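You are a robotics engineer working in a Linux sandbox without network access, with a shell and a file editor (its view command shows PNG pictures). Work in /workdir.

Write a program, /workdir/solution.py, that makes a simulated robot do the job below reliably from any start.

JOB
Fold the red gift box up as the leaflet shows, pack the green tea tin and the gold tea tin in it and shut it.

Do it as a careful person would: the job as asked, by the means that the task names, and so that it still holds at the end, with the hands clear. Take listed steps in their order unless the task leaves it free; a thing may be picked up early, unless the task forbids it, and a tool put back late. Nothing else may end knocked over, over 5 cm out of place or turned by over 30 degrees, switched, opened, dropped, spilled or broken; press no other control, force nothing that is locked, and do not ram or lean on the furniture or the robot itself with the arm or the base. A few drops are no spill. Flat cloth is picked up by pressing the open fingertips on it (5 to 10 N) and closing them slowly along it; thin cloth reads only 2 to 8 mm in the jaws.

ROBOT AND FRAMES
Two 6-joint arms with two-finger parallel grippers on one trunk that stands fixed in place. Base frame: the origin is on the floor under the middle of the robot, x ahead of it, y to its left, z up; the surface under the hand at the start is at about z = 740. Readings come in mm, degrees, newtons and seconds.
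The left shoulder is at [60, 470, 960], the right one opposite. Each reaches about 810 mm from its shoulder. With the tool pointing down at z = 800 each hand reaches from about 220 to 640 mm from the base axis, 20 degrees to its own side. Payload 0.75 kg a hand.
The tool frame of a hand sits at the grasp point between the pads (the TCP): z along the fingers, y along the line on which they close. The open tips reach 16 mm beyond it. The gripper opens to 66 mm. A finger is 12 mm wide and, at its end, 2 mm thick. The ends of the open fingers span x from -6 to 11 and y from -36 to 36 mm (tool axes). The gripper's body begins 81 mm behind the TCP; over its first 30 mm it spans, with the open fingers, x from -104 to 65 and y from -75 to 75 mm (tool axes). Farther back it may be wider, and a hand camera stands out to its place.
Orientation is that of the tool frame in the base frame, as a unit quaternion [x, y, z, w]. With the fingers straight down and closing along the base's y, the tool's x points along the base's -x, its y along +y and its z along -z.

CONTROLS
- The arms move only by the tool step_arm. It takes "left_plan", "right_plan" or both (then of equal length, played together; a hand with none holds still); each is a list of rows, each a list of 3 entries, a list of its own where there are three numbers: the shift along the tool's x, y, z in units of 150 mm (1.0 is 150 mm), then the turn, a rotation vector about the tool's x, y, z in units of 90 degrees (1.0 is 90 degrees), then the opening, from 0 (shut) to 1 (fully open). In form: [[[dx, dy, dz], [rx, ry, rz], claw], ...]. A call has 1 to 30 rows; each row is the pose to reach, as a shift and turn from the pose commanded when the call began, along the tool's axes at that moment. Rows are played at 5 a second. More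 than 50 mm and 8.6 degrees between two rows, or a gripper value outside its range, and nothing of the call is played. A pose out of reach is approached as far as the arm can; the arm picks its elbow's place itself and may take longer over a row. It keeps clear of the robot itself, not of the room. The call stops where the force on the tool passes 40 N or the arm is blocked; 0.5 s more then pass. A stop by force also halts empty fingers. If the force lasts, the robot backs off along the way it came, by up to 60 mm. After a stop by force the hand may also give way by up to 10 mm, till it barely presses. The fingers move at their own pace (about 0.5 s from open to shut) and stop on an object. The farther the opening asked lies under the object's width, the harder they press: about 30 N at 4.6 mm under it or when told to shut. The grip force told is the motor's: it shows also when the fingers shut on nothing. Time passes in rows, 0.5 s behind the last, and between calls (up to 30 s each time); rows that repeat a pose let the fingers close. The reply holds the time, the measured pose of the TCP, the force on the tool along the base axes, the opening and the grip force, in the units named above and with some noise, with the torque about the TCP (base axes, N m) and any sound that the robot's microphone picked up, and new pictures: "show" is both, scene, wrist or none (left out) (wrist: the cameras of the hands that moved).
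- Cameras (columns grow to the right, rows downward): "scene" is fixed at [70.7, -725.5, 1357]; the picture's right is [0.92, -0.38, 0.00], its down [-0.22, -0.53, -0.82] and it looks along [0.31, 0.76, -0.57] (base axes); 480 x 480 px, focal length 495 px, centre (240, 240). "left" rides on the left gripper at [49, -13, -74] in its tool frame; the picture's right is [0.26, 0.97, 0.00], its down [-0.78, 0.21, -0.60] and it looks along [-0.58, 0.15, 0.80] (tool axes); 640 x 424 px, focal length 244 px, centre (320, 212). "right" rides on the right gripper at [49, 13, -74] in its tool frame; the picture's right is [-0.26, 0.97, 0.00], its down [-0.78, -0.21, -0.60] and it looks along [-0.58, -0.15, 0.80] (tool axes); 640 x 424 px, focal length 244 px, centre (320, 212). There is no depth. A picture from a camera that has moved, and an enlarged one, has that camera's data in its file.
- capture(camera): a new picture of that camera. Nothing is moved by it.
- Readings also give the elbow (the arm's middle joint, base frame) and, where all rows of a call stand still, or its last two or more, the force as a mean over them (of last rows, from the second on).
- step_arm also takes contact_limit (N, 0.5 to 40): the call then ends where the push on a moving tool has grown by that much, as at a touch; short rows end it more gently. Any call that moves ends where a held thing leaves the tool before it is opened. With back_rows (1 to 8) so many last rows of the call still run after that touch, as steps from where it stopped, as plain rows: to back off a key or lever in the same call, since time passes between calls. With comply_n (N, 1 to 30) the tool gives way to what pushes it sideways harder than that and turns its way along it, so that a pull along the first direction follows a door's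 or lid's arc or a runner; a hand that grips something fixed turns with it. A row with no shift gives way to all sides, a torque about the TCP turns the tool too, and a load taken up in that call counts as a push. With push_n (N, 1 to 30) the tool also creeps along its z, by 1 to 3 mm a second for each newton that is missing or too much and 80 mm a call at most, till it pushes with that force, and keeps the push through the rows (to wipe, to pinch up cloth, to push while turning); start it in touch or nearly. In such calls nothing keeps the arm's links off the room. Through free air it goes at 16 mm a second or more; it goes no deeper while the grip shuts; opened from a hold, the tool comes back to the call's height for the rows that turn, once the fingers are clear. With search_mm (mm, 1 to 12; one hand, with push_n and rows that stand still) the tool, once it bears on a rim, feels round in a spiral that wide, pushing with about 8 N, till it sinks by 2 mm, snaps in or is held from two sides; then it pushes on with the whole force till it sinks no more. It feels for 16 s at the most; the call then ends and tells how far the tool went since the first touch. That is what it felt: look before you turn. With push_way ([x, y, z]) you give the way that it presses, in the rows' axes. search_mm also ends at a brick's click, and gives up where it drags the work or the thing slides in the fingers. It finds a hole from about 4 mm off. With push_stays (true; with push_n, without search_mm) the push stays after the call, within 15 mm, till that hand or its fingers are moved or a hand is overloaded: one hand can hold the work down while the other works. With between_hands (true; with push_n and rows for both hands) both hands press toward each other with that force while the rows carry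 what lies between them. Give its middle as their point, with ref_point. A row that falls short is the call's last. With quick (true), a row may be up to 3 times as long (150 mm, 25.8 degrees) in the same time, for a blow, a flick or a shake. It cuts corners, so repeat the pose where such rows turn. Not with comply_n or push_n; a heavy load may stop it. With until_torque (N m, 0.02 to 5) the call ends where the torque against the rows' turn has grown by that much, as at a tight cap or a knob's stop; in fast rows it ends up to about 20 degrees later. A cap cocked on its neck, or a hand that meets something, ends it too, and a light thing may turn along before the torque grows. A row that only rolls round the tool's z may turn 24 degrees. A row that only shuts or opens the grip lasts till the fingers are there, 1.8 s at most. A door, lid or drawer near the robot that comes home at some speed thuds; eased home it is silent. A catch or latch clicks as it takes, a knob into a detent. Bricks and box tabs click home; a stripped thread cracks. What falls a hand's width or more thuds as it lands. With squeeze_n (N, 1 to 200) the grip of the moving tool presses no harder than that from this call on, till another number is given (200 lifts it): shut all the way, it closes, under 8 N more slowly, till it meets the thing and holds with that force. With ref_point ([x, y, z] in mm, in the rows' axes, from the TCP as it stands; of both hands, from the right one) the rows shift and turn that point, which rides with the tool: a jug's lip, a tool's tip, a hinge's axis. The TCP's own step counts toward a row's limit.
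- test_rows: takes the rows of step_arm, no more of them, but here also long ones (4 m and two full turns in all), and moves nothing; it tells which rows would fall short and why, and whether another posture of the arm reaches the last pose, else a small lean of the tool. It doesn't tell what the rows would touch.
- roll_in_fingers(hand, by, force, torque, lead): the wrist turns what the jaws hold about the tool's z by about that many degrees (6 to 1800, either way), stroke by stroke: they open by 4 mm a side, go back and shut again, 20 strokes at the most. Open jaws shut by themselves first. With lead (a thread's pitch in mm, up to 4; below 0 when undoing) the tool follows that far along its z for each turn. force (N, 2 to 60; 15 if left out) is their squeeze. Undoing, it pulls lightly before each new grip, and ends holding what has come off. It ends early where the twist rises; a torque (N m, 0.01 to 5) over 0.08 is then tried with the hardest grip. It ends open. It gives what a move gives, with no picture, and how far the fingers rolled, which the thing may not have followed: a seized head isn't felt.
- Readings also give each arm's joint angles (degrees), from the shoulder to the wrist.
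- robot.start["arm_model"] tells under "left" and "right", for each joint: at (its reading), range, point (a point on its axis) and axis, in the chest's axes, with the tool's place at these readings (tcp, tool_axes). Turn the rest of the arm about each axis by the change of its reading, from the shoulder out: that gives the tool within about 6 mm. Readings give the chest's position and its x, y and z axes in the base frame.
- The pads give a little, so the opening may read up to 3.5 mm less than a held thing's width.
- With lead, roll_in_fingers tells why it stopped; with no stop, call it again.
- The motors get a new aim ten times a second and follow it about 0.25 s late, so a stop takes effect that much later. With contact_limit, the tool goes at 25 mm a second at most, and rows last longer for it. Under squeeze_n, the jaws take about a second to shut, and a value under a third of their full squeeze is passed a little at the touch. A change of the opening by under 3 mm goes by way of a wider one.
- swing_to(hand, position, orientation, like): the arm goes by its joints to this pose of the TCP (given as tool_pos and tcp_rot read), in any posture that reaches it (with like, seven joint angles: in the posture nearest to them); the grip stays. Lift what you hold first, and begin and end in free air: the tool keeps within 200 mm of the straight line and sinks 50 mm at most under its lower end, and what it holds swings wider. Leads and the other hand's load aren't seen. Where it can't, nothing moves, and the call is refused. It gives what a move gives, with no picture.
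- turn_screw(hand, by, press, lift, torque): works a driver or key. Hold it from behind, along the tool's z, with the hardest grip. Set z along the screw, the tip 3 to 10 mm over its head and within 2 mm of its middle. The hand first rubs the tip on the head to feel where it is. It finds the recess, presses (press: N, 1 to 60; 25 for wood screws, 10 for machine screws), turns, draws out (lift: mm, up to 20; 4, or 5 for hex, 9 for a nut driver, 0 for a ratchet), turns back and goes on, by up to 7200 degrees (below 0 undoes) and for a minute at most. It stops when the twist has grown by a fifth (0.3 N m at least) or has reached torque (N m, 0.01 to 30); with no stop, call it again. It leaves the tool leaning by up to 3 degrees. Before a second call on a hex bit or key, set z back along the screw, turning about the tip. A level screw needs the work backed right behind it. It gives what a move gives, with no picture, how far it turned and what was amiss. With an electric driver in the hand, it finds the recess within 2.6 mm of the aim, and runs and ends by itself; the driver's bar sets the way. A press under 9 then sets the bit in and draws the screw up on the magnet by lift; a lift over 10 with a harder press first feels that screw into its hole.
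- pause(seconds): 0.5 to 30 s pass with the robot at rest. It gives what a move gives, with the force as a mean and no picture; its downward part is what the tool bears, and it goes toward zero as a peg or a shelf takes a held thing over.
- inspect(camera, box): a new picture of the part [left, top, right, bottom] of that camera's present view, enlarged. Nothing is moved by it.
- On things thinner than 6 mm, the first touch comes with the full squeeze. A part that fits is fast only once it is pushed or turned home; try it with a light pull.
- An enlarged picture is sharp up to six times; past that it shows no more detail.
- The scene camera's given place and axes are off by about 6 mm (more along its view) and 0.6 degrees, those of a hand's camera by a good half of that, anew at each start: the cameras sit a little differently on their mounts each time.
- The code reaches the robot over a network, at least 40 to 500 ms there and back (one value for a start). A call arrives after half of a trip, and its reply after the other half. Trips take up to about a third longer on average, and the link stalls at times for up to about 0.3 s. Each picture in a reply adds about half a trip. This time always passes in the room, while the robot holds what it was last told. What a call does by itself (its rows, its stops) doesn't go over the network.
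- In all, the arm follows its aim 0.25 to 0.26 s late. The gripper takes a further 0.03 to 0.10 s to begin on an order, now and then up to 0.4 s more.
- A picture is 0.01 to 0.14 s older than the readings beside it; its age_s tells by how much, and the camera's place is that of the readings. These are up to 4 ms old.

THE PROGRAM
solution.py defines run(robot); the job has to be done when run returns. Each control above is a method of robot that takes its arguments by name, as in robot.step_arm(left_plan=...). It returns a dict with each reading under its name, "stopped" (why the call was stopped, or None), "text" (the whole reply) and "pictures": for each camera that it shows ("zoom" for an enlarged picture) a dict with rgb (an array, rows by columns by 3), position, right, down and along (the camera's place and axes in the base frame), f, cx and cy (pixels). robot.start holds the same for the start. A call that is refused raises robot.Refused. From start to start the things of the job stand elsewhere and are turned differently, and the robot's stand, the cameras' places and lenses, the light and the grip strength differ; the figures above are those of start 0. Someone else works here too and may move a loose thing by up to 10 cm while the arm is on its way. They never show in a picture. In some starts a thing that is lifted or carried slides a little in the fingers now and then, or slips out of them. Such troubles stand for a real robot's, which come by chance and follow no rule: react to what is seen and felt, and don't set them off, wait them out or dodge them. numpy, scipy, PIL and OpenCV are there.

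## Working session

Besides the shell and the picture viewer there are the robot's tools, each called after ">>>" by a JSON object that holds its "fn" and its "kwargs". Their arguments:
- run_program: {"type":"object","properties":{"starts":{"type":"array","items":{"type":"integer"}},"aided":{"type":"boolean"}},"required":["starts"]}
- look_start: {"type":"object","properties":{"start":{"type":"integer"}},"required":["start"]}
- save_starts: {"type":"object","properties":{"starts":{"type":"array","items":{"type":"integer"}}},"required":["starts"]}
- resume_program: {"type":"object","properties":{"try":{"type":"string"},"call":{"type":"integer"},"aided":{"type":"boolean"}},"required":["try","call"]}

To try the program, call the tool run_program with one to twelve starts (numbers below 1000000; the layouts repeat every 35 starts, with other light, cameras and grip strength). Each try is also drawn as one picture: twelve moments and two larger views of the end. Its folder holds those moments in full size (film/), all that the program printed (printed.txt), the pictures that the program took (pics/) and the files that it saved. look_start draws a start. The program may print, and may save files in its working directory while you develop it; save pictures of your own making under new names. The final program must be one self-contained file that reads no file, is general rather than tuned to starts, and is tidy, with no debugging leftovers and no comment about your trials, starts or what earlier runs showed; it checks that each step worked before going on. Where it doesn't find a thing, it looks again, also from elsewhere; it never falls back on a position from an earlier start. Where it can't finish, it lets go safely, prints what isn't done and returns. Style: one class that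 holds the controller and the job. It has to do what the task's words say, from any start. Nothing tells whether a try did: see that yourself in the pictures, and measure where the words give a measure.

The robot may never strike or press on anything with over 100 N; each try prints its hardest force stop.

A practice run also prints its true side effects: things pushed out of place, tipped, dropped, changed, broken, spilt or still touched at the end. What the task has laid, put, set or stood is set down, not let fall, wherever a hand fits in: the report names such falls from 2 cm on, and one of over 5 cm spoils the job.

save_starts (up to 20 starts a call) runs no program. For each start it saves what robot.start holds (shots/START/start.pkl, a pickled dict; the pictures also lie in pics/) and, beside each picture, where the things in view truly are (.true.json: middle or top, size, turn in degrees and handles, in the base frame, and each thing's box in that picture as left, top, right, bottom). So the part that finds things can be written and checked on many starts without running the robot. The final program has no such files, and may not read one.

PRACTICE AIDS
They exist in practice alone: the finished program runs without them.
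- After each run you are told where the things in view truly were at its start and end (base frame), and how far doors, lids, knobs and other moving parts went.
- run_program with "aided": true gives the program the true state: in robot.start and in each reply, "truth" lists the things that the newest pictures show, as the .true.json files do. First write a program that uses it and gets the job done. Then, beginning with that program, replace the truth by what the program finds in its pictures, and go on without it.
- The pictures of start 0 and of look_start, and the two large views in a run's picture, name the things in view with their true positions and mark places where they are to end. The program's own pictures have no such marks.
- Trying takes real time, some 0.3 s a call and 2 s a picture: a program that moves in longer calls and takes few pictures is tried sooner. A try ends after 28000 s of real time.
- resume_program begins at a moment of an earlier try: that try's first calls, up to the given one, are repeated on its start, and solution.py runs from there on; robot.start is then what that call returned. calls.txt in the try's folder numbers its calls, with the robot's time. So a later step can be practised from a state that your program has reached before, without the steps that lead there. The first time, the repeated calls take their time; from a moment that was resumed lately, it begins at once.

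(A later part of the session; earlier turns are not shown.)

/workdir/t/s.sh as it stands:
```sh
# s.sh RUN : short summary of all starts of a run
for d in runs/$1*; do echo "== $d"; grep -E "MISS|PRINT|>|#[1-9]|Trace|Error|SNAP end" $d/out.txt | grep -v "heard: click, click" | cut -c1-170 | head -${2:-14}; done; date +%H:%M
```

>>> {"fn": "run_program", "kwargs": {"starts": [4,0,7,1,16,13], "aided": true}}

```text
start 4: the program ran to its end; ended at 747 s after 267 calls; force stops 0; side effects: none; picture: runs/055_start4/film.png
truly, at the start (base frame, mm): red gift box middle [423.0, 35.0, 741.0], turned 180.0 degrees; green tea tin middle [471.0, 379.0, 750.0], turned 92.0 degrees; red gift box inside top [423.0, 33.0, 743.0], turned 180.0 degrees; gold tea tin middle [509.0, -359.0, 750.0], turned -59.0 degrees; red gift box right back ear middle [310.0, -73.0, 741.0], turned to 0.0 degrees (shut 90.0, open 0.0); red gift box wall top middle [423.0, 173.0, 741.0], turned to -0.0 degrees (shut 90.0, open 0.0); red gift box inner wall middle [424.0, 202.0, 741.0], turned to -0.0 degrees (shut 90.0, open 0.0); red gift box right lid wing middle [320.0, -180.0, 741.0], turned to 0.0 degrees (shut 90.0, open 0.0); red gift box front wall middle [423.0, 143.0, 741.0], turned to -0.0 degrees (shut 90.0, open 0.0); red gift box right front ear middle [310.0, 142.0, 741.0], turned to -0.0 degrees (shut 90.0, open 0.0); red gift box back wall middle [423.0, -74.0, 741.0], turned to -0.0 degrees (shut 90.0, open 0.0); red gift box lid middle [423.0, -177.0, 741.0], turned to 0.0 degrees (shut 90.0, open 0.0); red gift box right side middle [310.0, 35.0, 741.0], turned to -0.0 degrees (shut 90.0, open 0.0); red gift box left front ear middle [536.0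, 142.0, 741.0], turned to -0.0 degrees (shut 90.0, open 0.0); red gift box lid flap middle [422.0, -275.0, 741.0], turned to 0.0 degrees (shut 90.0, open 0.0); red gift box left lid wing middle [525.0, -180.0, 741.0], turned to 0.0 degrees (shut 90.0, open 0.0)
truly, at the end (base frame, mm): red gift box middle [406.0, 3.0, 741.0], turned 178.0 degrees; red gift box wall top middle [408.0, 81.0, 795.0], turned to 81.3 degrees (shut 90.0, open 0.0); red gift box front wall middle [409.0, 85.0, 768.0], turned to 89.5 degrees (shut 90.0, open 0.0); red gift box inner wall middle [408.0, 78.0, 769.0], turned to 97.8 degrees (shut 90.0, open 0.0); red gift box lid flap middle [408.0, 73.0, 767.0], turned to 85.5 degrees (shut 90.0, open 0.0); red gift box lid middle [406.0, -4.0, 792.0], turned to 94.3 degrees (shut 90.0, open 0.0); red gift box right lid wing middle [327.0, 1.0, 771.0], turned to 98.0 degrees (shut 90.0, open 0.0); red gift box right side middle [320.0, 5.0, 768.0], turned to 89.6 degrees (shut 90.0, open 0.0); red gift box left side middle [492.0, 1.0, 768.0], turned to 91.1 degrees (shut 90.0, open 0.0); red gift box back wall middle [404.0, -80.0, 768.0], turned to 87.8 degrees (shut 90.0, open 0.0); dotted back panel middle [520.0, -520.0, 812.0], turned 0.0 degrees; red gift box right back ear middle [347.0, -74.0, 768.0], turned to 89.8 degrees (shut 90.0, open 0.0); front sign middle [385.0, -625.0, 764.0], turned -90.0 degrees; gift box leaflet middle [779.0, 54.0, 873.0], turned -86.0 degrees; upright middle [655.0, -595.0, 829.0], turned -90.0 degrees; upright middle [655.0, -655.0, 829.0], turned -90.0 degrees
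truly, parts that move: red gift box right back ear turns from 90 (shut) to 0 (open) degrees: 0 at the start, -60 to 159.5 on the way, 89.8 at the end; red gift box wall top turns from 90 (shut) to 0 (open) degrees: -0 at the start, -0 to 96 on the way, 81.3 at the end; red gift box inner wall turns from 90 (shut) to 0 (open) degrees: -0 at the start, -0 to 99.9 on the way, 97.8 at the end; red gift box right lid wing turns from 90 (shut) to 0 (open) degrees: 0 at the start, 0 to 172 on the way, 98 at the end; red gift box front wall turns from 90 (shut) to 0 (open) degrees: -0 at the start, -0.1 to 90.5 on the way, 89.5 at the end; red gift box right front ear turns from 90 (shut) to 0 (open) degrees: -0 at the start, -54.7 to 162.6 on the way, 89.6 at the end; red gift box back wall turns from 90 (shut) to 0 (open) degrees: -0 at the start, -0.7 to 90.5 on the way, 87.8 at the end; red gift box lid turns from 90 (shut) to 0 (open) degrees: 0 at the start, -0.2 to 94.3 on the way, 94.3 at the end
The box is folded, packed and shut.

start 0: the program ran to its end; ended at 696 s after 231 calls; force stops 0; side effects: none; picture: runs/055_start0/film.png
truly, at the start (base frame, mm): red gift box middle [465.0, 137.0, 741.0], turned 146.0 degrees; green tea tin middle [336.0, 382.0, 750.0], turned -30.0 degrees; red gift box inside top [464.0, 136.0, 743.0], turned 146.0 degrees; gold tea tin middle [461.0, -327.0, 750.0], turned 148.0 degrees; red gift box right front ear middle [432.0, 289.0, 741.0], turned to -0.0 degrees (shut 90.0, open 0.0); red gift box wall top middle [542.0, 251.0, 741.0], turned to -0.0 degrees (shut 90.0, open 0.0); red gift box inner wall middle [559.0, 276.0, 741.0], turned to -0.0 degrees (shut 90.0, open 0.0); red gift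 box front wall middle [525.0, 227.0, 741.0], turned to -0.0 degrees (shut 90.0, open 0.0); red gift box lid middle [346.0, -38.0, 741.0], turned to 0.0 degrees (shut 90.0, open 0.0); red gift box lid flap middle [291.0, -119.0, 741.0], turned to 0.0 degrees (shut 90.0, open 0.0); red gift box right side middle [371.0, 200.0, 741.0], turned to -0.0 degrees (shut 90.0, open 0.0); red gift box left lid wing middle [429.0, -98.0, 741.0], turned to 0.0 degrees (shut 90.0, open 0.0); red gift box right lid wing middle [259.0, 17.0, 741.0], turned to 0.0 degrees (shut 90.0, open 0.0); red gift box back wall middle [404.0, 47.0, 741.0], turned to -0.0 degrees (shut 90.0, open 0.0); red gift box left back ear middle [498.0, -15.0, 741.0], turned to 0.0 degrees (shut 90.0, open 0.0); red gift box left front ear middle [619.0, 163.0, 741.0], turned to -0.0 degrees (shut 90.0, open 0.0)
truly, at the end (base frame, mm): red gift box middle [403.0, 134.0, 742.0], turned -179.0 degrees; green tea tin middle [336.0, 382.0, 750.0], turned -30.0 degrees; red gift box inside top [403.0, 132.0, 743.0], turned -179.0 degrees; gold tea tin middle [459.0, -354.0, 750.0], turned 148.0 degrees; red gift box wall top middle [401.0, 212.0, 795.0], turned to 81.5 degrees (shut 90.0, open 0.0); red gift box front wall middle [401.0, 216.0, 768.0], turned to 89.5 degrees (shut 90.0, open 0.0); red gift box inner wall middle [401.0, 209.0, 769.0], turned to 97.7 degrees (shut 90.0, open 0.0); red gift box lid flap middle [409.0, -176.0, 742.0], turned to 0.1 degrees (shut 90.0, open 0.0); red gift box right lid wing middle [329.0, -82.0, 761.0], turned to 102.9 degrees (shut 90.0, open 0.0); red gift box left lid wing middle [486.0, -79.0, 762.0], turned to 99.3 degrees (shut 90.0, open 0.0); red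 gift box lid middle [407.0, -77.0, 741.0], turned to 0.0 degrees (shut 90.0, open 0.0); red gift box left side middle [489.0, 135.0, 768.0], turned to 91.3 degrees (shut 90.0, open 0.0); red gift box right side middle [317.0, 132.0, 768.0], turned to 91.3 degrees (shut 90.0, open 0.0); red gift box back wall middle [405.0, 26.0, 742.0], turned to -0.0 degrees (shut 90.0, open 0.0); red gift box right back ear middle [348.0, 55.0, 767.0], turned to 91.3 degrees (shut 90.0, open 0.0); red gift box left back ear middle [461.0, 58.0, 767.0], turned to 92.9 degrees (shut 90.0, open 0.0)
truly, parts that move: red gift box right front ear turns from 90 (shut) to 0 (open) degrees: -0 at the start, -54.3 to 158.7 on the way, 89.6 at the end; red gift box wall top turns from 90 (shut) to 0 (open) degrees: -0 at the start, -0 to 97.9 on the way, 81.5 at the end; red gift box inner wall turns from 90 (shut) to 0 (open) degrees: -0 at the start, -0 to 99.7 on the way, 97.7 at the end; red gift box front wall turns from 90 (shut) to 0 (open) degrees: -0 at the start, -0 to 90.5 on the way, 89.5 at the end; red gift box lid turns from 90 (shut) to 0 (open) degrees: 0 at the start, -0.2 to 0.2 on the way, 0 at the end; red gift box lid flap turns from 90 (shut) to 0 (open) degrees: 0 at the start, 0 to 0.2 on the way, 0.1 at the end; red gift box right side turns from 90 (shut) to 0 (open) degrees: -0 at the start, -0 to 155.6 on the way, 91.3 at the end; red gift box left lid wing turns from 90 (shut) to 0 (open) degrees: 0 at the start, 0 to 172 on the way, 99.3 at the end
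Giving up: could not fold the flap up. Not done: fold the lid, pack the tins, shut the box.

start 7: the program ran to its end; ended at 869 s after 287 calls; force stops 0; side effects: none; picture: runs/055_start7/film.png
truly, at the start (base frame, mm): red gift box middle [382.0, 0.0, 741.0], turned -5.0 degrees; green tea tin middle [356.0, 403.0, 750.0], turned 21.0 degrees; red gift box inside top [382.0, 2.0, 743.0], turned -5.0 degrees; gold tea tin middle [442.0, -328.0, 750.0], turned -161.0 degrees; red gift box left back ear middle [278.0, 117.0, 741.0], turned to 0.0 degrees (shut 90.0, open 0.0); red gift box back wall middle [391.0, 108.0, 741.0], turned to -0.0 degrees (shut 90.0, open 0.0); red gift box left lid wing middle [298.0, 223.0, 741.0], turned to 0.0 degrees (shut 90.0, open 0.0); red gift box lid middle [400.0, 211.0, 741.0], turned to 0.0 degrees (shut 90.0, open 0.0); red gift box left side middle [269.0, 10.0, 741.0], turned to -0.0 degrees (shut 90.0, open 0.0); red gift box right back ear middle [503.0, 98.0, 741.0], turned to 0.0 degrees (shut 90.0, open 0.0); red gift box left front ear middle [260.0, -97.0, 741.0], turned to -0.0 degrees (shut 90.0, open 0.0); red gift box right lid wing middle [502.0, 205.0, 741.0], turned to 0.0 degrees (shut 90.0, open 0.0); red gift box lid flap middle [408.0, 309.0, 741.0], turned to 0.0 degrees (shut 90.0, open 0.0); red gift box right side middle [494.0, -9.0, 741.0], turned to -0.0 degrees (shut 90.0, open 0.0); red gift box front wall middle [372.0, -108.0, 741.0], turned to -0.0 degrees (shut 90.0, open 0.0); red gift box wall top middle [370.0, -137.0, 741.0], turned to -0.0 degrees (shut 90.0, open 0.0)
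truly, at the end (base frame, mm): red gift box middle [398.0, 2.0, 741.0], turned 1.0 degrees; red gift box wall top middle [399.0, -77.0, 795.0], turned to 82.1 degrees (shut 90.0, open 0.0); red gift box front wall middle [399.0, -80.0, 768.0], turned to 89.5 degrees (shut 90.0, open 0.0); red gift box inner wall middle [399.0, -73.0, 769.0], turned to 97.2 degrees (shut 90.0, open 0.0); red gift box lid flap middle [399.0, -68.0, 767.0], turned to 85.5 degrees (shut 90.0, open 0.0); red gift box lid middle [398.0, 9.0, 792.0], turned to 94.1 degrees (shut 90.0, open 0.0); red gift box left lid wing middle [319.0, 6.0, 772.0], turned to 98.9 degrees (shut 90.0, open 0.0); red gift box left side middle [312.0, 1.0, 768.0], turned to 90.4 degrees (shut 90.0, open 0.0); red gift box right lid wing middle [477.0, 7.0, 772.0], turned to 99.3 degrees (shut 90.0, open 0.0); red gift box right side middle [485.0, 3.0, 768.0], turned to 89.8 degrees (shut 90.0, open 0.0); red gift box back wall middle [397.0, 85.0, 768.0], turned to 87.8 degrees (shut 90.0, open 0.0); red gift box left back ear middle [340.0, 80.0, 768.0], turned to 89.5 degrees (shut 90.0, open 0.0); dotted back panel middle [470.0, -470.0, 812.0], turned 0.0 degrees; gift box leaflet middle [696.0, -29.0, 873.0], turned -99.0 degrees
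truly, parts that move: red gift box left back ear turns from 90 (shut) to 0 (open) degrees: 0 at the start, -52.9 to 167.4 on the way, 89.5 at the end; red gift box back wall turns from 90 (shut) to 0 (open) degrees: -0 at the start, -0.4 to 90.5 on the way, 87.8 at the end; red gift box left lid wing turns from 90 (shut) to 0 (open) degrees: 0 at the start, 0 to 172 on the way, 98.9 at the end; red gift box lid turns from 90 (shut) to 0 (open) degrees: 0 at the start, -0.1 to 94.1 on the way, 94.1 at the end; red gift box left side turns from 90 (shut) to 0 (open) degrees: -0 at the start, -0 to 153.2 on the way, 90.4 at the end; red gift box right back ear turns from 90 (shut) to 0 (open) degrees: 0 at the start, -59.6 to 162.1 on the way, 89.5 at the end; red gift box left front ear turns from 90 (shut) to 0 (open) degrees: -0 at the start, -53 to 165.8 on the way, 89.6 at the end; red gift box right lid wing turns from 90 (shut) to 0 (open) degrees: 0 at the start, 0 to 172 on the way, 99.3 at the end
The box is folded, packed and shut.

start 1: the program ran to its end; ended at 356 s after 129 calls; force stops 0; side effects: none; picture: runs/055_start1/film.png
truly, at the start (base frame, mm): red gift box middle [364.0, 83.0, 741.0], turned 171.0 degrees; green tea tin middle [426.0, 444.0, 750.0], turned -88.0 degrees; red gift box inside top [364.0, 81.0, 743.0], turned 171.0 degrees; gold tea tin middle [410.0, -269.0, 750.0], turned 138.0 degrees; red gift box lid middle [331.0, -126.0, 741.0], turned to 0.0 degrees (shut 90.0, open 0.0); red gift box back wall middle [347.0, -24.0, 741.0], turned to -0.0 degrees (shut 90.0, open 0.0); red gift box inner wall middle [391.0, 249.0, 741.0], turned to -0.0 degrees (shut 90.0, open 0.0); red gift box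 wall top middle [386.0, 220.0, 741.0], turned to -0.0 degrees (shut 90.0, open 0.0); red gift box front wall middle [381.0, 190.0, 741.0], turned to -0.0 degrees (shut 90.0, open 0.0); red gift box left lid wing middle [432.0, -145.0, 741.0], turned to 0.0 degrees (shut 90.0, open 0.0); red gift box right lid wing middle [230.0, -113.0, 741.0], turned to 0.0 degrees (shut 90.0, open 0.0); red gift box left back ear middle [459.0, -41.0, 741.0], turned to 0.0 degrees (shut 90.0, open 0.0); red gift box right back ear middle [236.0, -5.0, 741.0], turned to 0.0 degrees (shut 90.0, open 0.0); red gift box left front ear middle [493.0, 172.0, 741.0], turned to -0.0 degrees (shut 90.0, open 0.0); red gift box lid flap middle [316.0, -223.0, 741.0], turned to 0.0 degrees (shut 90.0, open 0.0); red gift box right front ear middle [270.0, 207.0, 741.0], turned to -0.0 degrees (shut 90.0, open 0.0)
truly, at the end (base frame, mm): red gift box middle [404.0, 75.0, 742.0], turned 178.0 degrees; green tea tin middle [426.0, 444.0, 750.0], turned -88.0 degrees; red gift box inside top [404.0, 73.0, 743.0], turned 178.0 degrees; gold tea tin middle [440.0, -310.0, 750.0], turned 118.0 degrees; red gift box lid flap middle [393.0, -234.0, 741.0], turned to 0.0 degrees (shut 90.0, open 0.0); red gift box inner wall middle [409.0, 243.0, 742.0], turned to -0.0 degrees (shut 90.0, open 0.0); red gift box wall top middle [408.0, 213.0, 742.0], turned to 0.3 degrees (shut 90.0, open 0.0); red gift box front wall middle [407.0, 183.0, 742.0], turned to 0.0 degrees (shut 90.0, open 0.0); red gift box left front ear middle [507.0, 176.0, 769.0], turned to -28.7 degrees (shut 90.0, open 0.0); red gift box lid middle [397.0, -136.0, 741.0], turned to 0.0 degrees (shut 90.0, open 0.0); red gift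 box right front ear middle [294.0, 186.0, 742.0], turned to 0.0 degrees (shut 90.0, open 0.0); red gift box left lid wing middle [499.0, -143.0, 742.0], turned to 0.0 degrees (shut 90.0, open 0.0); red gift box right lid wing middle [294.0, -136.0, 742.0], turned to 0.0 degrees (shut 90.0, open 0.0); red gift box left side middle [489.0, 72.0, 768.0], turned to 92.1 degrees (shut 90.0, open 0.0); dotted back panel middle [420.0, -470.0, 812.0], turned 0.0 degrees; red gift box right side middle [290.0, 79.0, 742.0], turned to 0.4 degrees (shut 90.0, open 0.0)
truly, parts that move: red gift box lid turns from 90 (shut) to 0 (open) degrees: 0 at the start, 0 to 0 on the way, 0 at the end; red gift box back wall turns from 90 (shut) to 0 (open) degrees: -0 at the start, -0 to -0 on the way, 0 at the end; red gift box inner wall turns from 90 (shut) to 0 (open) degrees: -0 at the start, -0 to -0 on the way, -0 at the end; red gift box wall top turns from 90 (shut) to 0 (open) degrees: -0 at the start, -0 to 0.4 on the way, 0.3 at the end; red gift box front wall turns from 90 (shut) to 0 (open) degrees: -0 at the start, -0.1 to 0.1 on the way, 0 at the end; red gift box left lid wing turns from 90 (shut) to 0 (open) degrees: 0 at the start, 0 to 0.1 on the way, 0 at the end; red gift box right lid wing turns from 90 (shut) to 0 (open) degrees: 0 at the start, 0 to 0.1 on the way, 0 at the end; red gift box left back ear turns from 90 (shut) to 0 (open) degrees: 0 at the start, -58.8 to 0.1 on the way, -32 at the end
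Giving up: could not fold a side up. Not done: fold the tray, fold the lid, pack the tins, shut the box.

start 16: the program ran to its end; ended at 649 s after 206 calls; force stops 0; side effects: none; picture: runs/055_start16/film.png
truly, at the start (base frame, mm): red gift box middle [498.0, 116.0, 741.0], turned 179.0 degrees; green tea tin middle [457.0, 379.0, 750.0], turned 33.0 degrees; red gift box inside top [498.0, 114.0, 743.0], turned 179.0 degrees; gold tea tin middle [465.0, -325.0, 750.0], turned 124.0 degrees; red gift box right lid wing middle [390.0, -96.0, 741.0], turned to 0.0 degrees (shut 90.0, open 0.0); red gift box right back ear middle [382.0, 11.0, 741.0], turned to 0.0 degrees (shut 90.0, open 0.0); red gift box lid middle [492.0, -95.0, 741.0], turned to 0.0 degrees (shut 90.0, open 0.0); red gift box right front ear middle [387.0, 226.0, 741.0], turned to -0.0 degrees (shut 90.0, open 0.0); red gift box lid flap middle [490.0, -193.0, 741.0], turned to 0.0 degrees (shut 90.0, open 0.0); red gift box back wall middle [495.0, 8.0, 741.0], turned to -0.0 degrees (shut 90.0, open 0.0); red gift box inner wall middle [502.0, 284.0, 741.0], turned to -0.0 degrees (shut 90.0, open 0.0); red gift box wall top middle [501.0, 254.0, 741.0], turned to -0.0 degrees (shut 90.0, open 0.0); red gift box front wall middle [500.0, 224.0, 741.0], turned to -0.0 degrees (shut 90.0, open 0.0); red gift box right side middle [385.0, 119.0, 741.0], turned to -0.0 degrees (shut 90.0, open 0.0); red gift box left lid wing middle [595.0, -101.0, 741.0], turned to 0.0 degrees (shut 90.0, open 0.0); red gift box left front ear middle [613.0, 221.0, 741.0], turned to -0.0 degrees (shut 90.0, open 0.0)
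truly, at the end (base frame, mm): red gift box middle [403.0, 136.0, 742.0], turned -179.0 degrees; green tea tin middle [455.0, 385.0, 750.0], turned 32.0 degrees; red gift box inside top [403.0, 134.0, 743.0], turned -179.0 degrees; gold tea tin middle [465.0, -325.0, 750.0], turned 124.0 degrees; red gift box wall top middle [401.0, 214.0, 795.0], turned to 81.6 degrees (shut 90.0, open 0.0); red gift box lid flap middle [410.0, -167.0, 758.0], turned to 46.9 degrees (shut 90.0, open 0.0); red gift box front wall middle [401.0, 218.0, 768.0], turned to 89.5 degrees (shut 90.0, open 0.0); red gift box inner wall middle [401.0, 210.0, 769.0], turned to 97.5 degrees (shut 90.0, open 0.0); red gift box left front ear middle [458.0, 215.0, 767.0], turned to 89.6 degrees (shut 90.0, open 0.0); red gift box right lid wing middle [329.0, -81.0, 762.0], turned to 99.2 degrees (shut 90.0, open 0.0); red gift box left lid wing middle [486.0, -77.0, 762.0], turned to 100.1 degrees (shut 90.0, open 0.0); red gift box lid middle [408.0, -75.0, 741.0], turned to 0.1 degrees (shut 90.0, open 0.0); red gift box left side middle [489.0, 138.0, 768.0], turned to 91.1 degrees (shut 90.0, open 0.0); red gift box right side middle [317.0, 134.0, 768.0], turned to 91.2 degrees (shut 90.0, open 0.0); red gift box back wall middle [405.0, 28.0, 742.0], turned to -0.1 degrees (shut 90.0, open 0.0); red gift box right back ear middle [348.0, 58.0, 767.0], turned to 93.7 degrees (shut 90.0, open 0.0)
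truly, parts that move: red gift box right lid wing turns from 90 (shut) to 0 (open) degrees: 0 at the start, 0 to 172 on the way, 99.2 at the end; red gift box right back ear turns from 90 (shut) to 0 (open) degrees: 0 at the start, -58.2 to 163.5 on the way, 93.7 at the end; red gift box lid turns from 90 (shut) to 0 (open) degrees: 0 at the start, -0.2 to 0.2 on the way, 0.1 at the end; red gift box right front ear turns from 90 (shut) to 0 (open) degrees: -0 at the start, -53.5 to 160 on the way, 89.6 at the end; red gift box lid flap turns from 90 (shut) to 0 (open) degrees: 0 at the start, 0 to 120 on the way, 46.9 at the end; red gift box back wall turns from 90 (shut) to 0 (open) degrees: -0 at the start, -0.7 to 0.2 on the way, -0.1 at the end; red gift box inner wall turns from 90 (shut) to 0 (open) degrees: -0 at the start, -0 to 99.8 on the way, 97.5 at the end; red gift box wall top turns from 90 (shut) to 0 (open) degrees: -0 at the start, -0 to 97.6 on the way, 81.6 at the end
Giving up: could not fold the flap up. Not done: fold the lid, pack the tins, shut the box.

start 13: the program ran to its end; ended at 789 s after 280 calls; force stops 0; side effects: none; picture: runs/055_start13/film.png
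truly, at the start (base frame, mm): red gift box middle [455.0, 92.0, 741.0], turned -167.0 degrees; green tea tin middle [440.0, 383.0, 750.0], turned 70.0 degrees; red gift box inside top [455.0, 90.0, 743.0], turned -167.0 degrees; gold tea tin middle [649.0, -273.0, 750.0], turned 160.0 degrees; red gift box right back ear middle [369.0, -39.0, 741.0], turned to 0.0 degrees (shut 90.0, open 0.0); red gift box right lid wing middle [404.0, -140.0, 741.0], turned to 0.0 degrees (shut 90.0, open 0.0); red gift box right side middle [345.0, 66.0, 741.0], turned to 0.0 degrees (shut 90.0, open 0.0); red gift box back wall middle [480.0, -13.0, 741.0], turned to -0.0 degrees (shut 90.0, open 0.0); red gift box lid middle [503.0, -113.0, 741.0], turned to 0.0 degrees (shut 90.0, open 0.0); red gift box right front ear middle [320.0, 171.0, 741.0], turned to -0.0 degrees (shut 90.0, open 0.0); red gift box inner wall middle [416.0, 255.0, 741.0], turned to -0.0 degrees (shut 90.0, open 0.0); red gift box wall top middle [423.0, 227.0, 741.0], turned to -0.0 degrees (shut 90.0, open 0.0); red gift box lid flap middle [526.0, -209.0, 741.0], turned to 0.0 degrees (shut 90.0, open 0.0); red gift box front wall middle [430.0, 198.0, 741.0], turned to -0.0 degrees (shut 90.0, open 0.0); red gift box left back ear middle [589.0, 14.0, 741.0], turned to 0.0 degrees (shut 90.0, open 0.0); red gift box left lid wing middle [604.0, -93.0, 741.0], turned to 0.0 degrees (shut 90.0, open 0.0)
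truly, at the end (base frame, mm): red gift box middle [411.0, 6.0, 741.0], turned 178.0 degrees; red gift box wall top middle [414.0, 85.0, 795.0], turned to 84.0 degrees (shut 90.0, open 0.0); red gift box front wall middle [414.0, 88.0, 768.0], turned to 89.5 degrees (shut 90.0, open 0.0); red gift box inner wall middle [414.0, 81.0, 769.0], turned to 95.2 degrees (shut 90.0, open 0.0); red gift box lid flap middle [413.0, 76.0, 767.0], turned to 85.6 degrees (shut 90.0, open 0.0); red gift box lid middle [411.0, -1.0, 792.0], turned to 94.2 degrees (shut 90.0, open 0.0); red gift box right lid wing middle [332.0, 5.0, 772.0], turned to 98.3 degrees (shut 90.0, open 0.0); red gift box right side middle [325.0, 9.0, 768.0], turned to 90.3 degrees (shut 90.0, open 0.0); red gift box left lid wing middle [490.0, -1.0, 772.0], turned to 98.9 degrees (shut 90.0, open 0.0); red gift box left side middle [497.0, 3.0, 768.0], turned to 90.8 degrees (shut 90.0, open 0.0); red gift box back wall middle [408.0, -76.0, 768.0], turned to 87.8 degrees (shut 90.0, open 0.0); dotted back panel middle [520.0, -520.0, 812.0], turned 0.0 degrees; red gift box right back ear middle [351.0, -70.0, 768.0], turned to 89.5 degrees (shut 90.0, open 0.0); front sign middle [385.0, -625.0, 764.0], turned -90.0 degrees; upright middle [655.0, -595.0, 829.0], turned -90.0 degrees; gift box leaflet middle [804.0, 23.0, 873.0], turned -91.0 degrees
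truly, parts that move: red gift box right back ear turns from 90 (shut) to 0 (open) degrees: 0 at the start, -58.6 to 161.9 on the way, 89.5 at the end; red gift box right lid wing turns from 90 (shut) to 0 (open) degrees: 0 at the start, 0 to 172 on the way, 98.3 at the end; red gift box right side turns from 90 (shut) to 0 (open) degrees: 0 at the start, 0 to 154.8 on the way, 90.3 at the end; red gift box back wall turns from 90 (shut) to 0 (open) degrees: -0 at the start, -0.4 to 90.5 on the way, 87.8 at the end; red gift box lid turns from 90 (shut) to 0 (open) degrees: 0 at the start, -0.2 to 94.2 on the way, 94.2 at the end; red gift box right front ear turns from 90 (shut) to 0 (open) degrees: -0 at the start, -54.3 to 160.1 on the way, 89.6 at the end; red gift box inner wall turns from 90 (shut) to 0 (open) degrees: -0 at the start, -0 to 104.6 on the way, 95.2 at the end; red gift box wall top turns from 90 (shut) to 0 (open) degrees: -0 at the start, -0 to 97.7 on the way, 84 at the end
The box is folded, packed and shut.
```

```bash
cd /workdir && sh t/s.sh 055 20
```

```text
== runs/055_start0
[12]    TIN green [336.0, 382.0, 750.0] -30.0 0 err None TIN MISS
[69] SNAP fold a side up #1 t=180
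[177] SNAP fold a wing up #1 t=530
[192]    VISION MISS ['wing+']
[205] SNAP fold the flap up #1 t=617
[218] SNAP fold the flap up #2 t=656
[231] PRINT Giving up: could not fold the flap up. Not done: fold the lid, pack the tins, shut the box.
[231] SNAP end t=694
== runs/055_start1
[13]    TIN gold [410.0, -269.0, 750.0] 138.0 0 err [6.5 5.8 0. ] TIN MISS
[20]    TIN gold [411.0, -270.0, 750.0] 138.0 0 err None TIN MISS
[34]    TIN gold [413.0, -278.0, 750.0] 139.0 0 err None TIN MISS
[41]    TIN gold [413.0, -278.0, 750.0] 139.0 0 err [7. 4. 0.] TIN MISS
[48]    TIN gold [412.0, -285.0, 750.0] 140.0 0 err None TIN MISS
[99] SNAP fold a side up #1 t=256
[114] SNAP fold a side up #2 t=305
[129] PRINT Giving up: could not fold a side up. Not done: fold the tray, fold the lid, pack the tins, shut the box.
[129] SNAP end t=355
== runs/055_start13
[168] SNAP fold the flap up #1 t=482
[280] PRINT The box is folded, packed and shut.
[280] SNAP end t=788
== runs/055_start16
[13]    TIN gold [465.0, -325.0, 750.0] 124.0 0 err None TIN MISS
[129]    VISION MISS ['box']
[129] SNAP move the box #1 t=414
[157]    VISION MISS ['box']
[180]    VISION MISS ['box']
[180] SNAP fold the flap up #1 t=564
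[193] SNAP fold the flap up #2 t=606
[206]    VISION MISS ['box']
[206] PRINT Giving up: could not fold the flap up. Not done: fold the lid, pack the tins, shut the box.
[206] SNAP end t=647
== runs/055_start4
[161] SNAP fold the flap up #1 t=460
[267] PRINT The box is folded, packed and shut.
[267] SNAP end t=747
== runs/055_start7
[13]    TIN green [356.0, 403.0, 750.0] 21.0 0 err None TIN MISS
[159]    VISION MISS ['box']
[164]    VISION MISS ['box']
[172] SNAP fold the flap up #1 t=527
[185]    VISION MISS ['box']
[204]    VISION MISS ['box']
[212] SNAP move the box #1 t=658
[239]    VISION MISS ['box']
[262]    VISION MISS ['box']
[267]    VISION MISS ['box']
[276]    VISION MISS ['box']
[287]    VISION MISS ['box']
[287] PRINT The box is folded, packed and shut.
[287] SNAP end t=867
21:51
```

```bash
cd /workdir
mkdir -p old && cp -r src old/src_055; for s in 7 16; do grep -E " T |offsets|SNAP|TIN" runs/055_start$s/out.txt | sed -E 's/ s\+=9. s-=9.//; s/fe\+=.. fe-=.. //; s/front=90 top=.. inner=.. //' | cut -c1-150; done
```

```text
[13]    TIN green [356.0, 403.0, 750.0] 21.0 0 err None TIN MISS
[13]    TIN gold [442.0, -328.0, 750.0] -161.0 0 err [ 3.5 -1.   1. ] 
[16]    TIN green [356.0, 403.0, 750.0] 21.0 0 err [ 1.8 -3.5 -0.5] 
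[16]    T [382.0, 0.0, -5.0, 0]  | err [ 1.8 -0.5  0.2] 
[16]    offsets [-0.2 -0.4  0.3  1.6 -1.1  1.3] [ 0.  -0.4  0.4  0.7 -1.7  0.3]
[18]    TIN green [356.0, 403.0, 750.0] 21.0 0 err [ 3.8 -2.2  0. ] 
[23]    TIN green [357.0, 412.0, 750.0] 20.0 0 err [ 3.2 -1.8  0.5] 
[23] SNAP move the box #0 t=45
[31]    T [405.0, -19.0, 0.0, 0]  | err [ 3.7 -0.3 -0. ] 
[36]    T [405.0, -20.0, 0.0, 0]  | err [4.6 0.1 0.1] 
[36] SNAP fold a side up #0 t=74
[41]    T [406.0, -22.0, 0.0, 0]  | err [4.9 0.1 0.1] 
[51]    T [406.0, -22.0, 0.0, 0] s+=92 fe+=-29 | err [ 5.  -0.2 -0. ] 
[51] SNAP fold a side up #0 t=126
[56]    T [406.0, -23.0, 0.0, 0] s+=92 fe+=-29 be+=-33 | err [5.5 0.3 0. ] 
[66]    T [410.0, -23.0, 1.0, 0] fe+=-29 fe-=-27 | err [5.8 0.4 0. ] 
[66] SNAP fold the front ears in #0 t=180
[80]    T [411.0, -24.0, 1.0, 0] s+=86 s-=83 | err [ 5.6  0.7 -0. ] 
[80] SNAP fold the back ears in #0 t=238
[94]    T [411.0, -23.0, 1.0, 0] s+=85 s-=86 | err [ 5.8 -0.3 -0. ] 
[94] SNAP stand the sides upright #0 t=296
[104]    T [411.0, -24.0, 0.0, 0] | err [ 5.5 -0.4  0.5] 
[104] SNAP roll the front wall #0 t=326
[109]    T [411.0, -24.0, 0.0, 0] be+=92 be-=93 | err [ 5.8 -0.1  0.6] 
[121]    T [412.0, -23.0, 1.0, 0] | err [ 5.8 -0.2  0.3] top=-3
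[121] SNAP move the box #0 t=380
[129]    T [396.0, -133.0, -1.0, 0] | err [6.2 0.5 0.8] top=-3 inner=3
[129] SNAP fold a wing up #0 t=400
[134]    T [396.0, -132.0, -1.0, 0] be+=92 be-=93 top=81 inner=98 | err [ 6.7 -0.3  0.7] top=-3 inner=3
[144]    T [396.0, -132.0, -1.0, 0] w+=100 | err [ 6.7 -0.   0.9] top=-3 inner=3
[144] SNAP fold a wing up #0 t=443
[149]    T [397.0, -131.0, -1.0, 0] be+=92 be-=93 w+=100 | err [6.5 0.  0.7] top=-3 inner=3
[159]    T [396.0, -132.0, 0.0, 0] w+=100 w-=99 | err [ 7.1  0.2 -0.2] top=-3 inner=3
[159] SNAP fold the flap up #0 t=486
[164]    T [397.0, -130.0, 0.0, 0] be+=92 be-=93 w+=100 w-=99 | err [ 7.1 -0.6 -0.2] top=-3 inner=3
[172]    T [396.0, -130.0, 0.0, 0] w+=100 w-=99 | err [ 6.4  0.  -0.2] top=-3 inner=3
[172] SNAP fold the flap up #1 t=527
[177]    T [397.0, -127.0, -1.0, 0] be+=92 be-=93 w+=100 w-=99 | err [ 6.9 -0.7  0.7] top=-3 inner=3
[185]    T [397.0, -127.0, 0.0, 0] w+=100 w-=99 flap=62 | err [ 6.9 -1.4 -0.3] inner=3
[185] SNAP raise the back wall #0 t=568
[193]    T [397.0, -128.0, -1.0, 0] be+=92 be-=93 lid=22 flap=63 | err [ 7.  -0.   0.4] inner=3
[204]    T [396.0, -128.0, -1.0, 0] lid=26 w+=100 w-=99 flap=62 | err [ 7.3 -0.4  0.1] inner=3
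[204] SNAP move the box #0 t=638
[212]    T [406.0, 0.0, 0.0, 0] back=39 lid=26 w+=100 w-=99 flap=62 | err [ 6.5 -0.1  0.2] inner=3
[212] SNAP move the box #1 t=658
[220]    T [397.0, 2.0, 0.0, 0] back=38 lid=25 w+=100 w-=99 flap=62 | err [6.4 0.1 0.1] inner=4
[220] SNAP pack the green tin #0 t=676
[223]    TIN green [357.0, 412.0, 750.0] 20.0 0 err [ 5.8 -1.8  0.8] 
[225]    TIN green [357.0, 412.0, 750.0] 20.0 0 err [ 5.  -1.5  1. ] 
[239]    T [395.0, 2.0, 0.0, 0] be+=92 lid=25 w+=99 w-=99 flap=62 | err [7.  0.8 0.4] inner=4
[239]    TIN green [364.0, 7.0, 753.0] 1.0 0 err [6.8 3.2 0. ] 
[244]    T [395.0, 2.0, 0.0, 0] back=38 lid=25 w+=99 w-=99 flap=62 | err [6.5 0.5 0.5] inner=4
[244] SNAP pack the gold tin #0 t=741
[247]    TIN gold [442.0, -328.0, 750.0] -161.0 0 err [ 7.5 -1.   0. ] 
[249]    TIN gold [442.0, -328.0, 750.0] -161.0 0 err [ 7.5  0.  -0.5] 
[262]    T [398.0, 1.0, 1.0, 0] be-=93 lid=25 w+=99 w-=99 flap=62 | err [7.4 1.2 0.3] inner=4
[262]    TIN gold [429.0, 3.0, 753.0] -179.0 0 err [6.2 2.8 0.5] 
[262]    TIN green [357.0, 8.0, 753.0] -1.0 0 err [7.2 3.  0. ] 
[267]    T [398.0, 1.0, 1.0, 0] back=38 lid=25 w+=99 w-=99 flap=62 | err [7.4 0.7 0.4] inner=4
[267] SNAP shut the lid #0 t=799
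[276]    T [398.0, 2.0, 1.0, 0] be+=92 be-=93 back=90 lid=56 w+=99 w-=99 flap=62 | err [ 7.1 -0.6 -0.2] inner=4
[287]    T [398.0, 2.0, 1.0, 0] back=88 lid=94 w+=99 w-=99 flap=86 | err [ 7.2 -0.7 -0.3] inner=4 lid=-5
[287] SNAP end t=867
[13]    TIN green [457.0, 379.0, 750.0] 33.0 0 err [ 3.8 -3.2 -0.5] 
[13]    TIN gold [465.0, -325.0, 750.0] 124.0 0 err None TIN MISS
[16]    TIN gold [465.0, -325.0, 750.0] 124.0 0 err [ 2.8 -0.8  0. ] 
[16]    T [498.0, 116.0, 179.0, 0]  | err [ 2.8 -1.9 -0.8] 
[16]    offsets [-0.2 -0.2 -0.   1.9 -1.5 -1.3] [ 0.   0.   0.  -0.7 -0.3  1.2]
[18]    TIN green [457.0, 379.0, 750.0] 33.0 0 err [ 5.  -2.8  0.2] 
[23]    TIN green [455.0, 385.0, 750.0] 32.0 0 err [ 5.8 -3.   0.5] 
[23] SNAP move the box #0 t=46
[31]    T [399.0, 72.0, 179.0, 0]  | err [ 4.2 -2.4 -0. ] 
[36]    T [400.0, 72.0, 179.0, 0]  | err [ 3.8 -3.6 -0.1] 
[36] SNAP fold a side up #0 t=78
[41]    T [400.0, 72.0, 179.0, 0]  | err [ 3.5 -2.8 -0. ] 
[51]    T [399.0, 72.0, 180.0, 0] s-=92 fe-=-28 be-=-31 | err [ 4.3 -3.3 -0.7] 
[51] SNAP fold a side up #0 t=132
[56]    T [401.0, 74.0, 180.0, 0] s-=92 fe-=-28 be-=-31 | err [ 3.9 -3.3 -0.9] 
[66]    T [402.0, 72.0, 179.0, 0] fe+=-29 fe-=-28 | err [ 4.9 -3.7 -0.6] 
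[66] SNAP fold the front ears in #0 t=187
[80]    T [403.0, 72.0, 179.0, 0] s+=85 s-=84 | err [ 3.6 -3.6 -0.5] 
[80] SNAP fold the back ears in #0 t=247
[94]    T [403.0, 71.0, 179.0, 0] s+=86 s-=83 | err [ 3.9 -3.2 -0.5] 
[94] SNAP stand the sides upright #0 t=307
[104]    T [403.0, 74.0, 179.0, 0] | err [ 4.7 -3.9 -0. ] fe+=-4
[104] SNAP roll the front wall #0 t=338
[109]    T [403.0, 74.0, 179.0, 0] be+=94 be-=91 | err [ 5.  -3.6  0. ] fe+=-4 be+=-4
[121]    T [406.0, 74.0, 178.0, 0] | err [ 5.  -3.4 -0.3] 
[121] SNAP move the box #0 t=394
[129]    T [396.0, 138.0, -180.0, 0] | err [ 6.  -3.8 -0.3] 
[129] SNAP move the box #1 t=414
[137]    T [402.0, 139.0, -180.0, 0] | err [ 5.3 -3.5 -0.4] top=-3 inner=3
[137] SNAP fold a wing up #0 t=433
[142]    T [402.0, 138.0, -180.0, 0] be+=94 be-=91 | err [ 5.9 -3.5 -0.4] top=-3 inner=3
[152]    T [403.0, 137.0, 180.0, 0] w-=100 | err [ 5.5 -3.5 -0.6] top=-3 inner=3
[152] SNAP fold a wing up #0 t=477
[157]    T [403.0, 137.0, 180.0, 0] be+=94 be-=91 w-=100 | err [ 5.9 -4.1 -0.5] top=-3 inner=3
[167]    T [407.0, 137.0, 180.0, 0] w+=99 w-=100 | err [ 5.3 -3.9 -0.6] top=-3 inner=3
[167] SNAP fold the flap up #0 t=522
[172]    T [407.0, 137.0, 180.0, 0] be+=94 be-=91 w+=99 w-=100 | err [ 5.2 -4.2 -0.6] top=-3 inner=3
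[180]    T [406.0, 136.0, 180.0, 0] w+=99 w-=100 | err [ 6.1 -3.8 -0.7] top=-3 inner=4
[180] SNAP fold the flap up #1 t=564
[185]    T [406.0, 136.0, 180.0, 0] be+=94 be-=91 w+=99 w-=100 | err [ 5.1 -3.6 -0.5] top=-3 inner=4
[193]    T [406.0, 135.0, 180.0, 0] w+=99 w-=100 | err [ 5.6 -3.6 -0.6] top=-3 inner=4
[193] SNAP fold the flap up #2 t=606
[198]    T [406.0, 135.0, 180.0, 0] be+=94 be-=91 w+=99 w-=100 | err [ 5.5 -3.9 -0.6] top=-3 inner=4
[206]    T [403.0, 136.0, -179.0, 0] w+=99 w-=100 flap=47 | err [ 5.8 -4.3 -0. ] top=-3 inner=4
[206] SNAP end t=647
```

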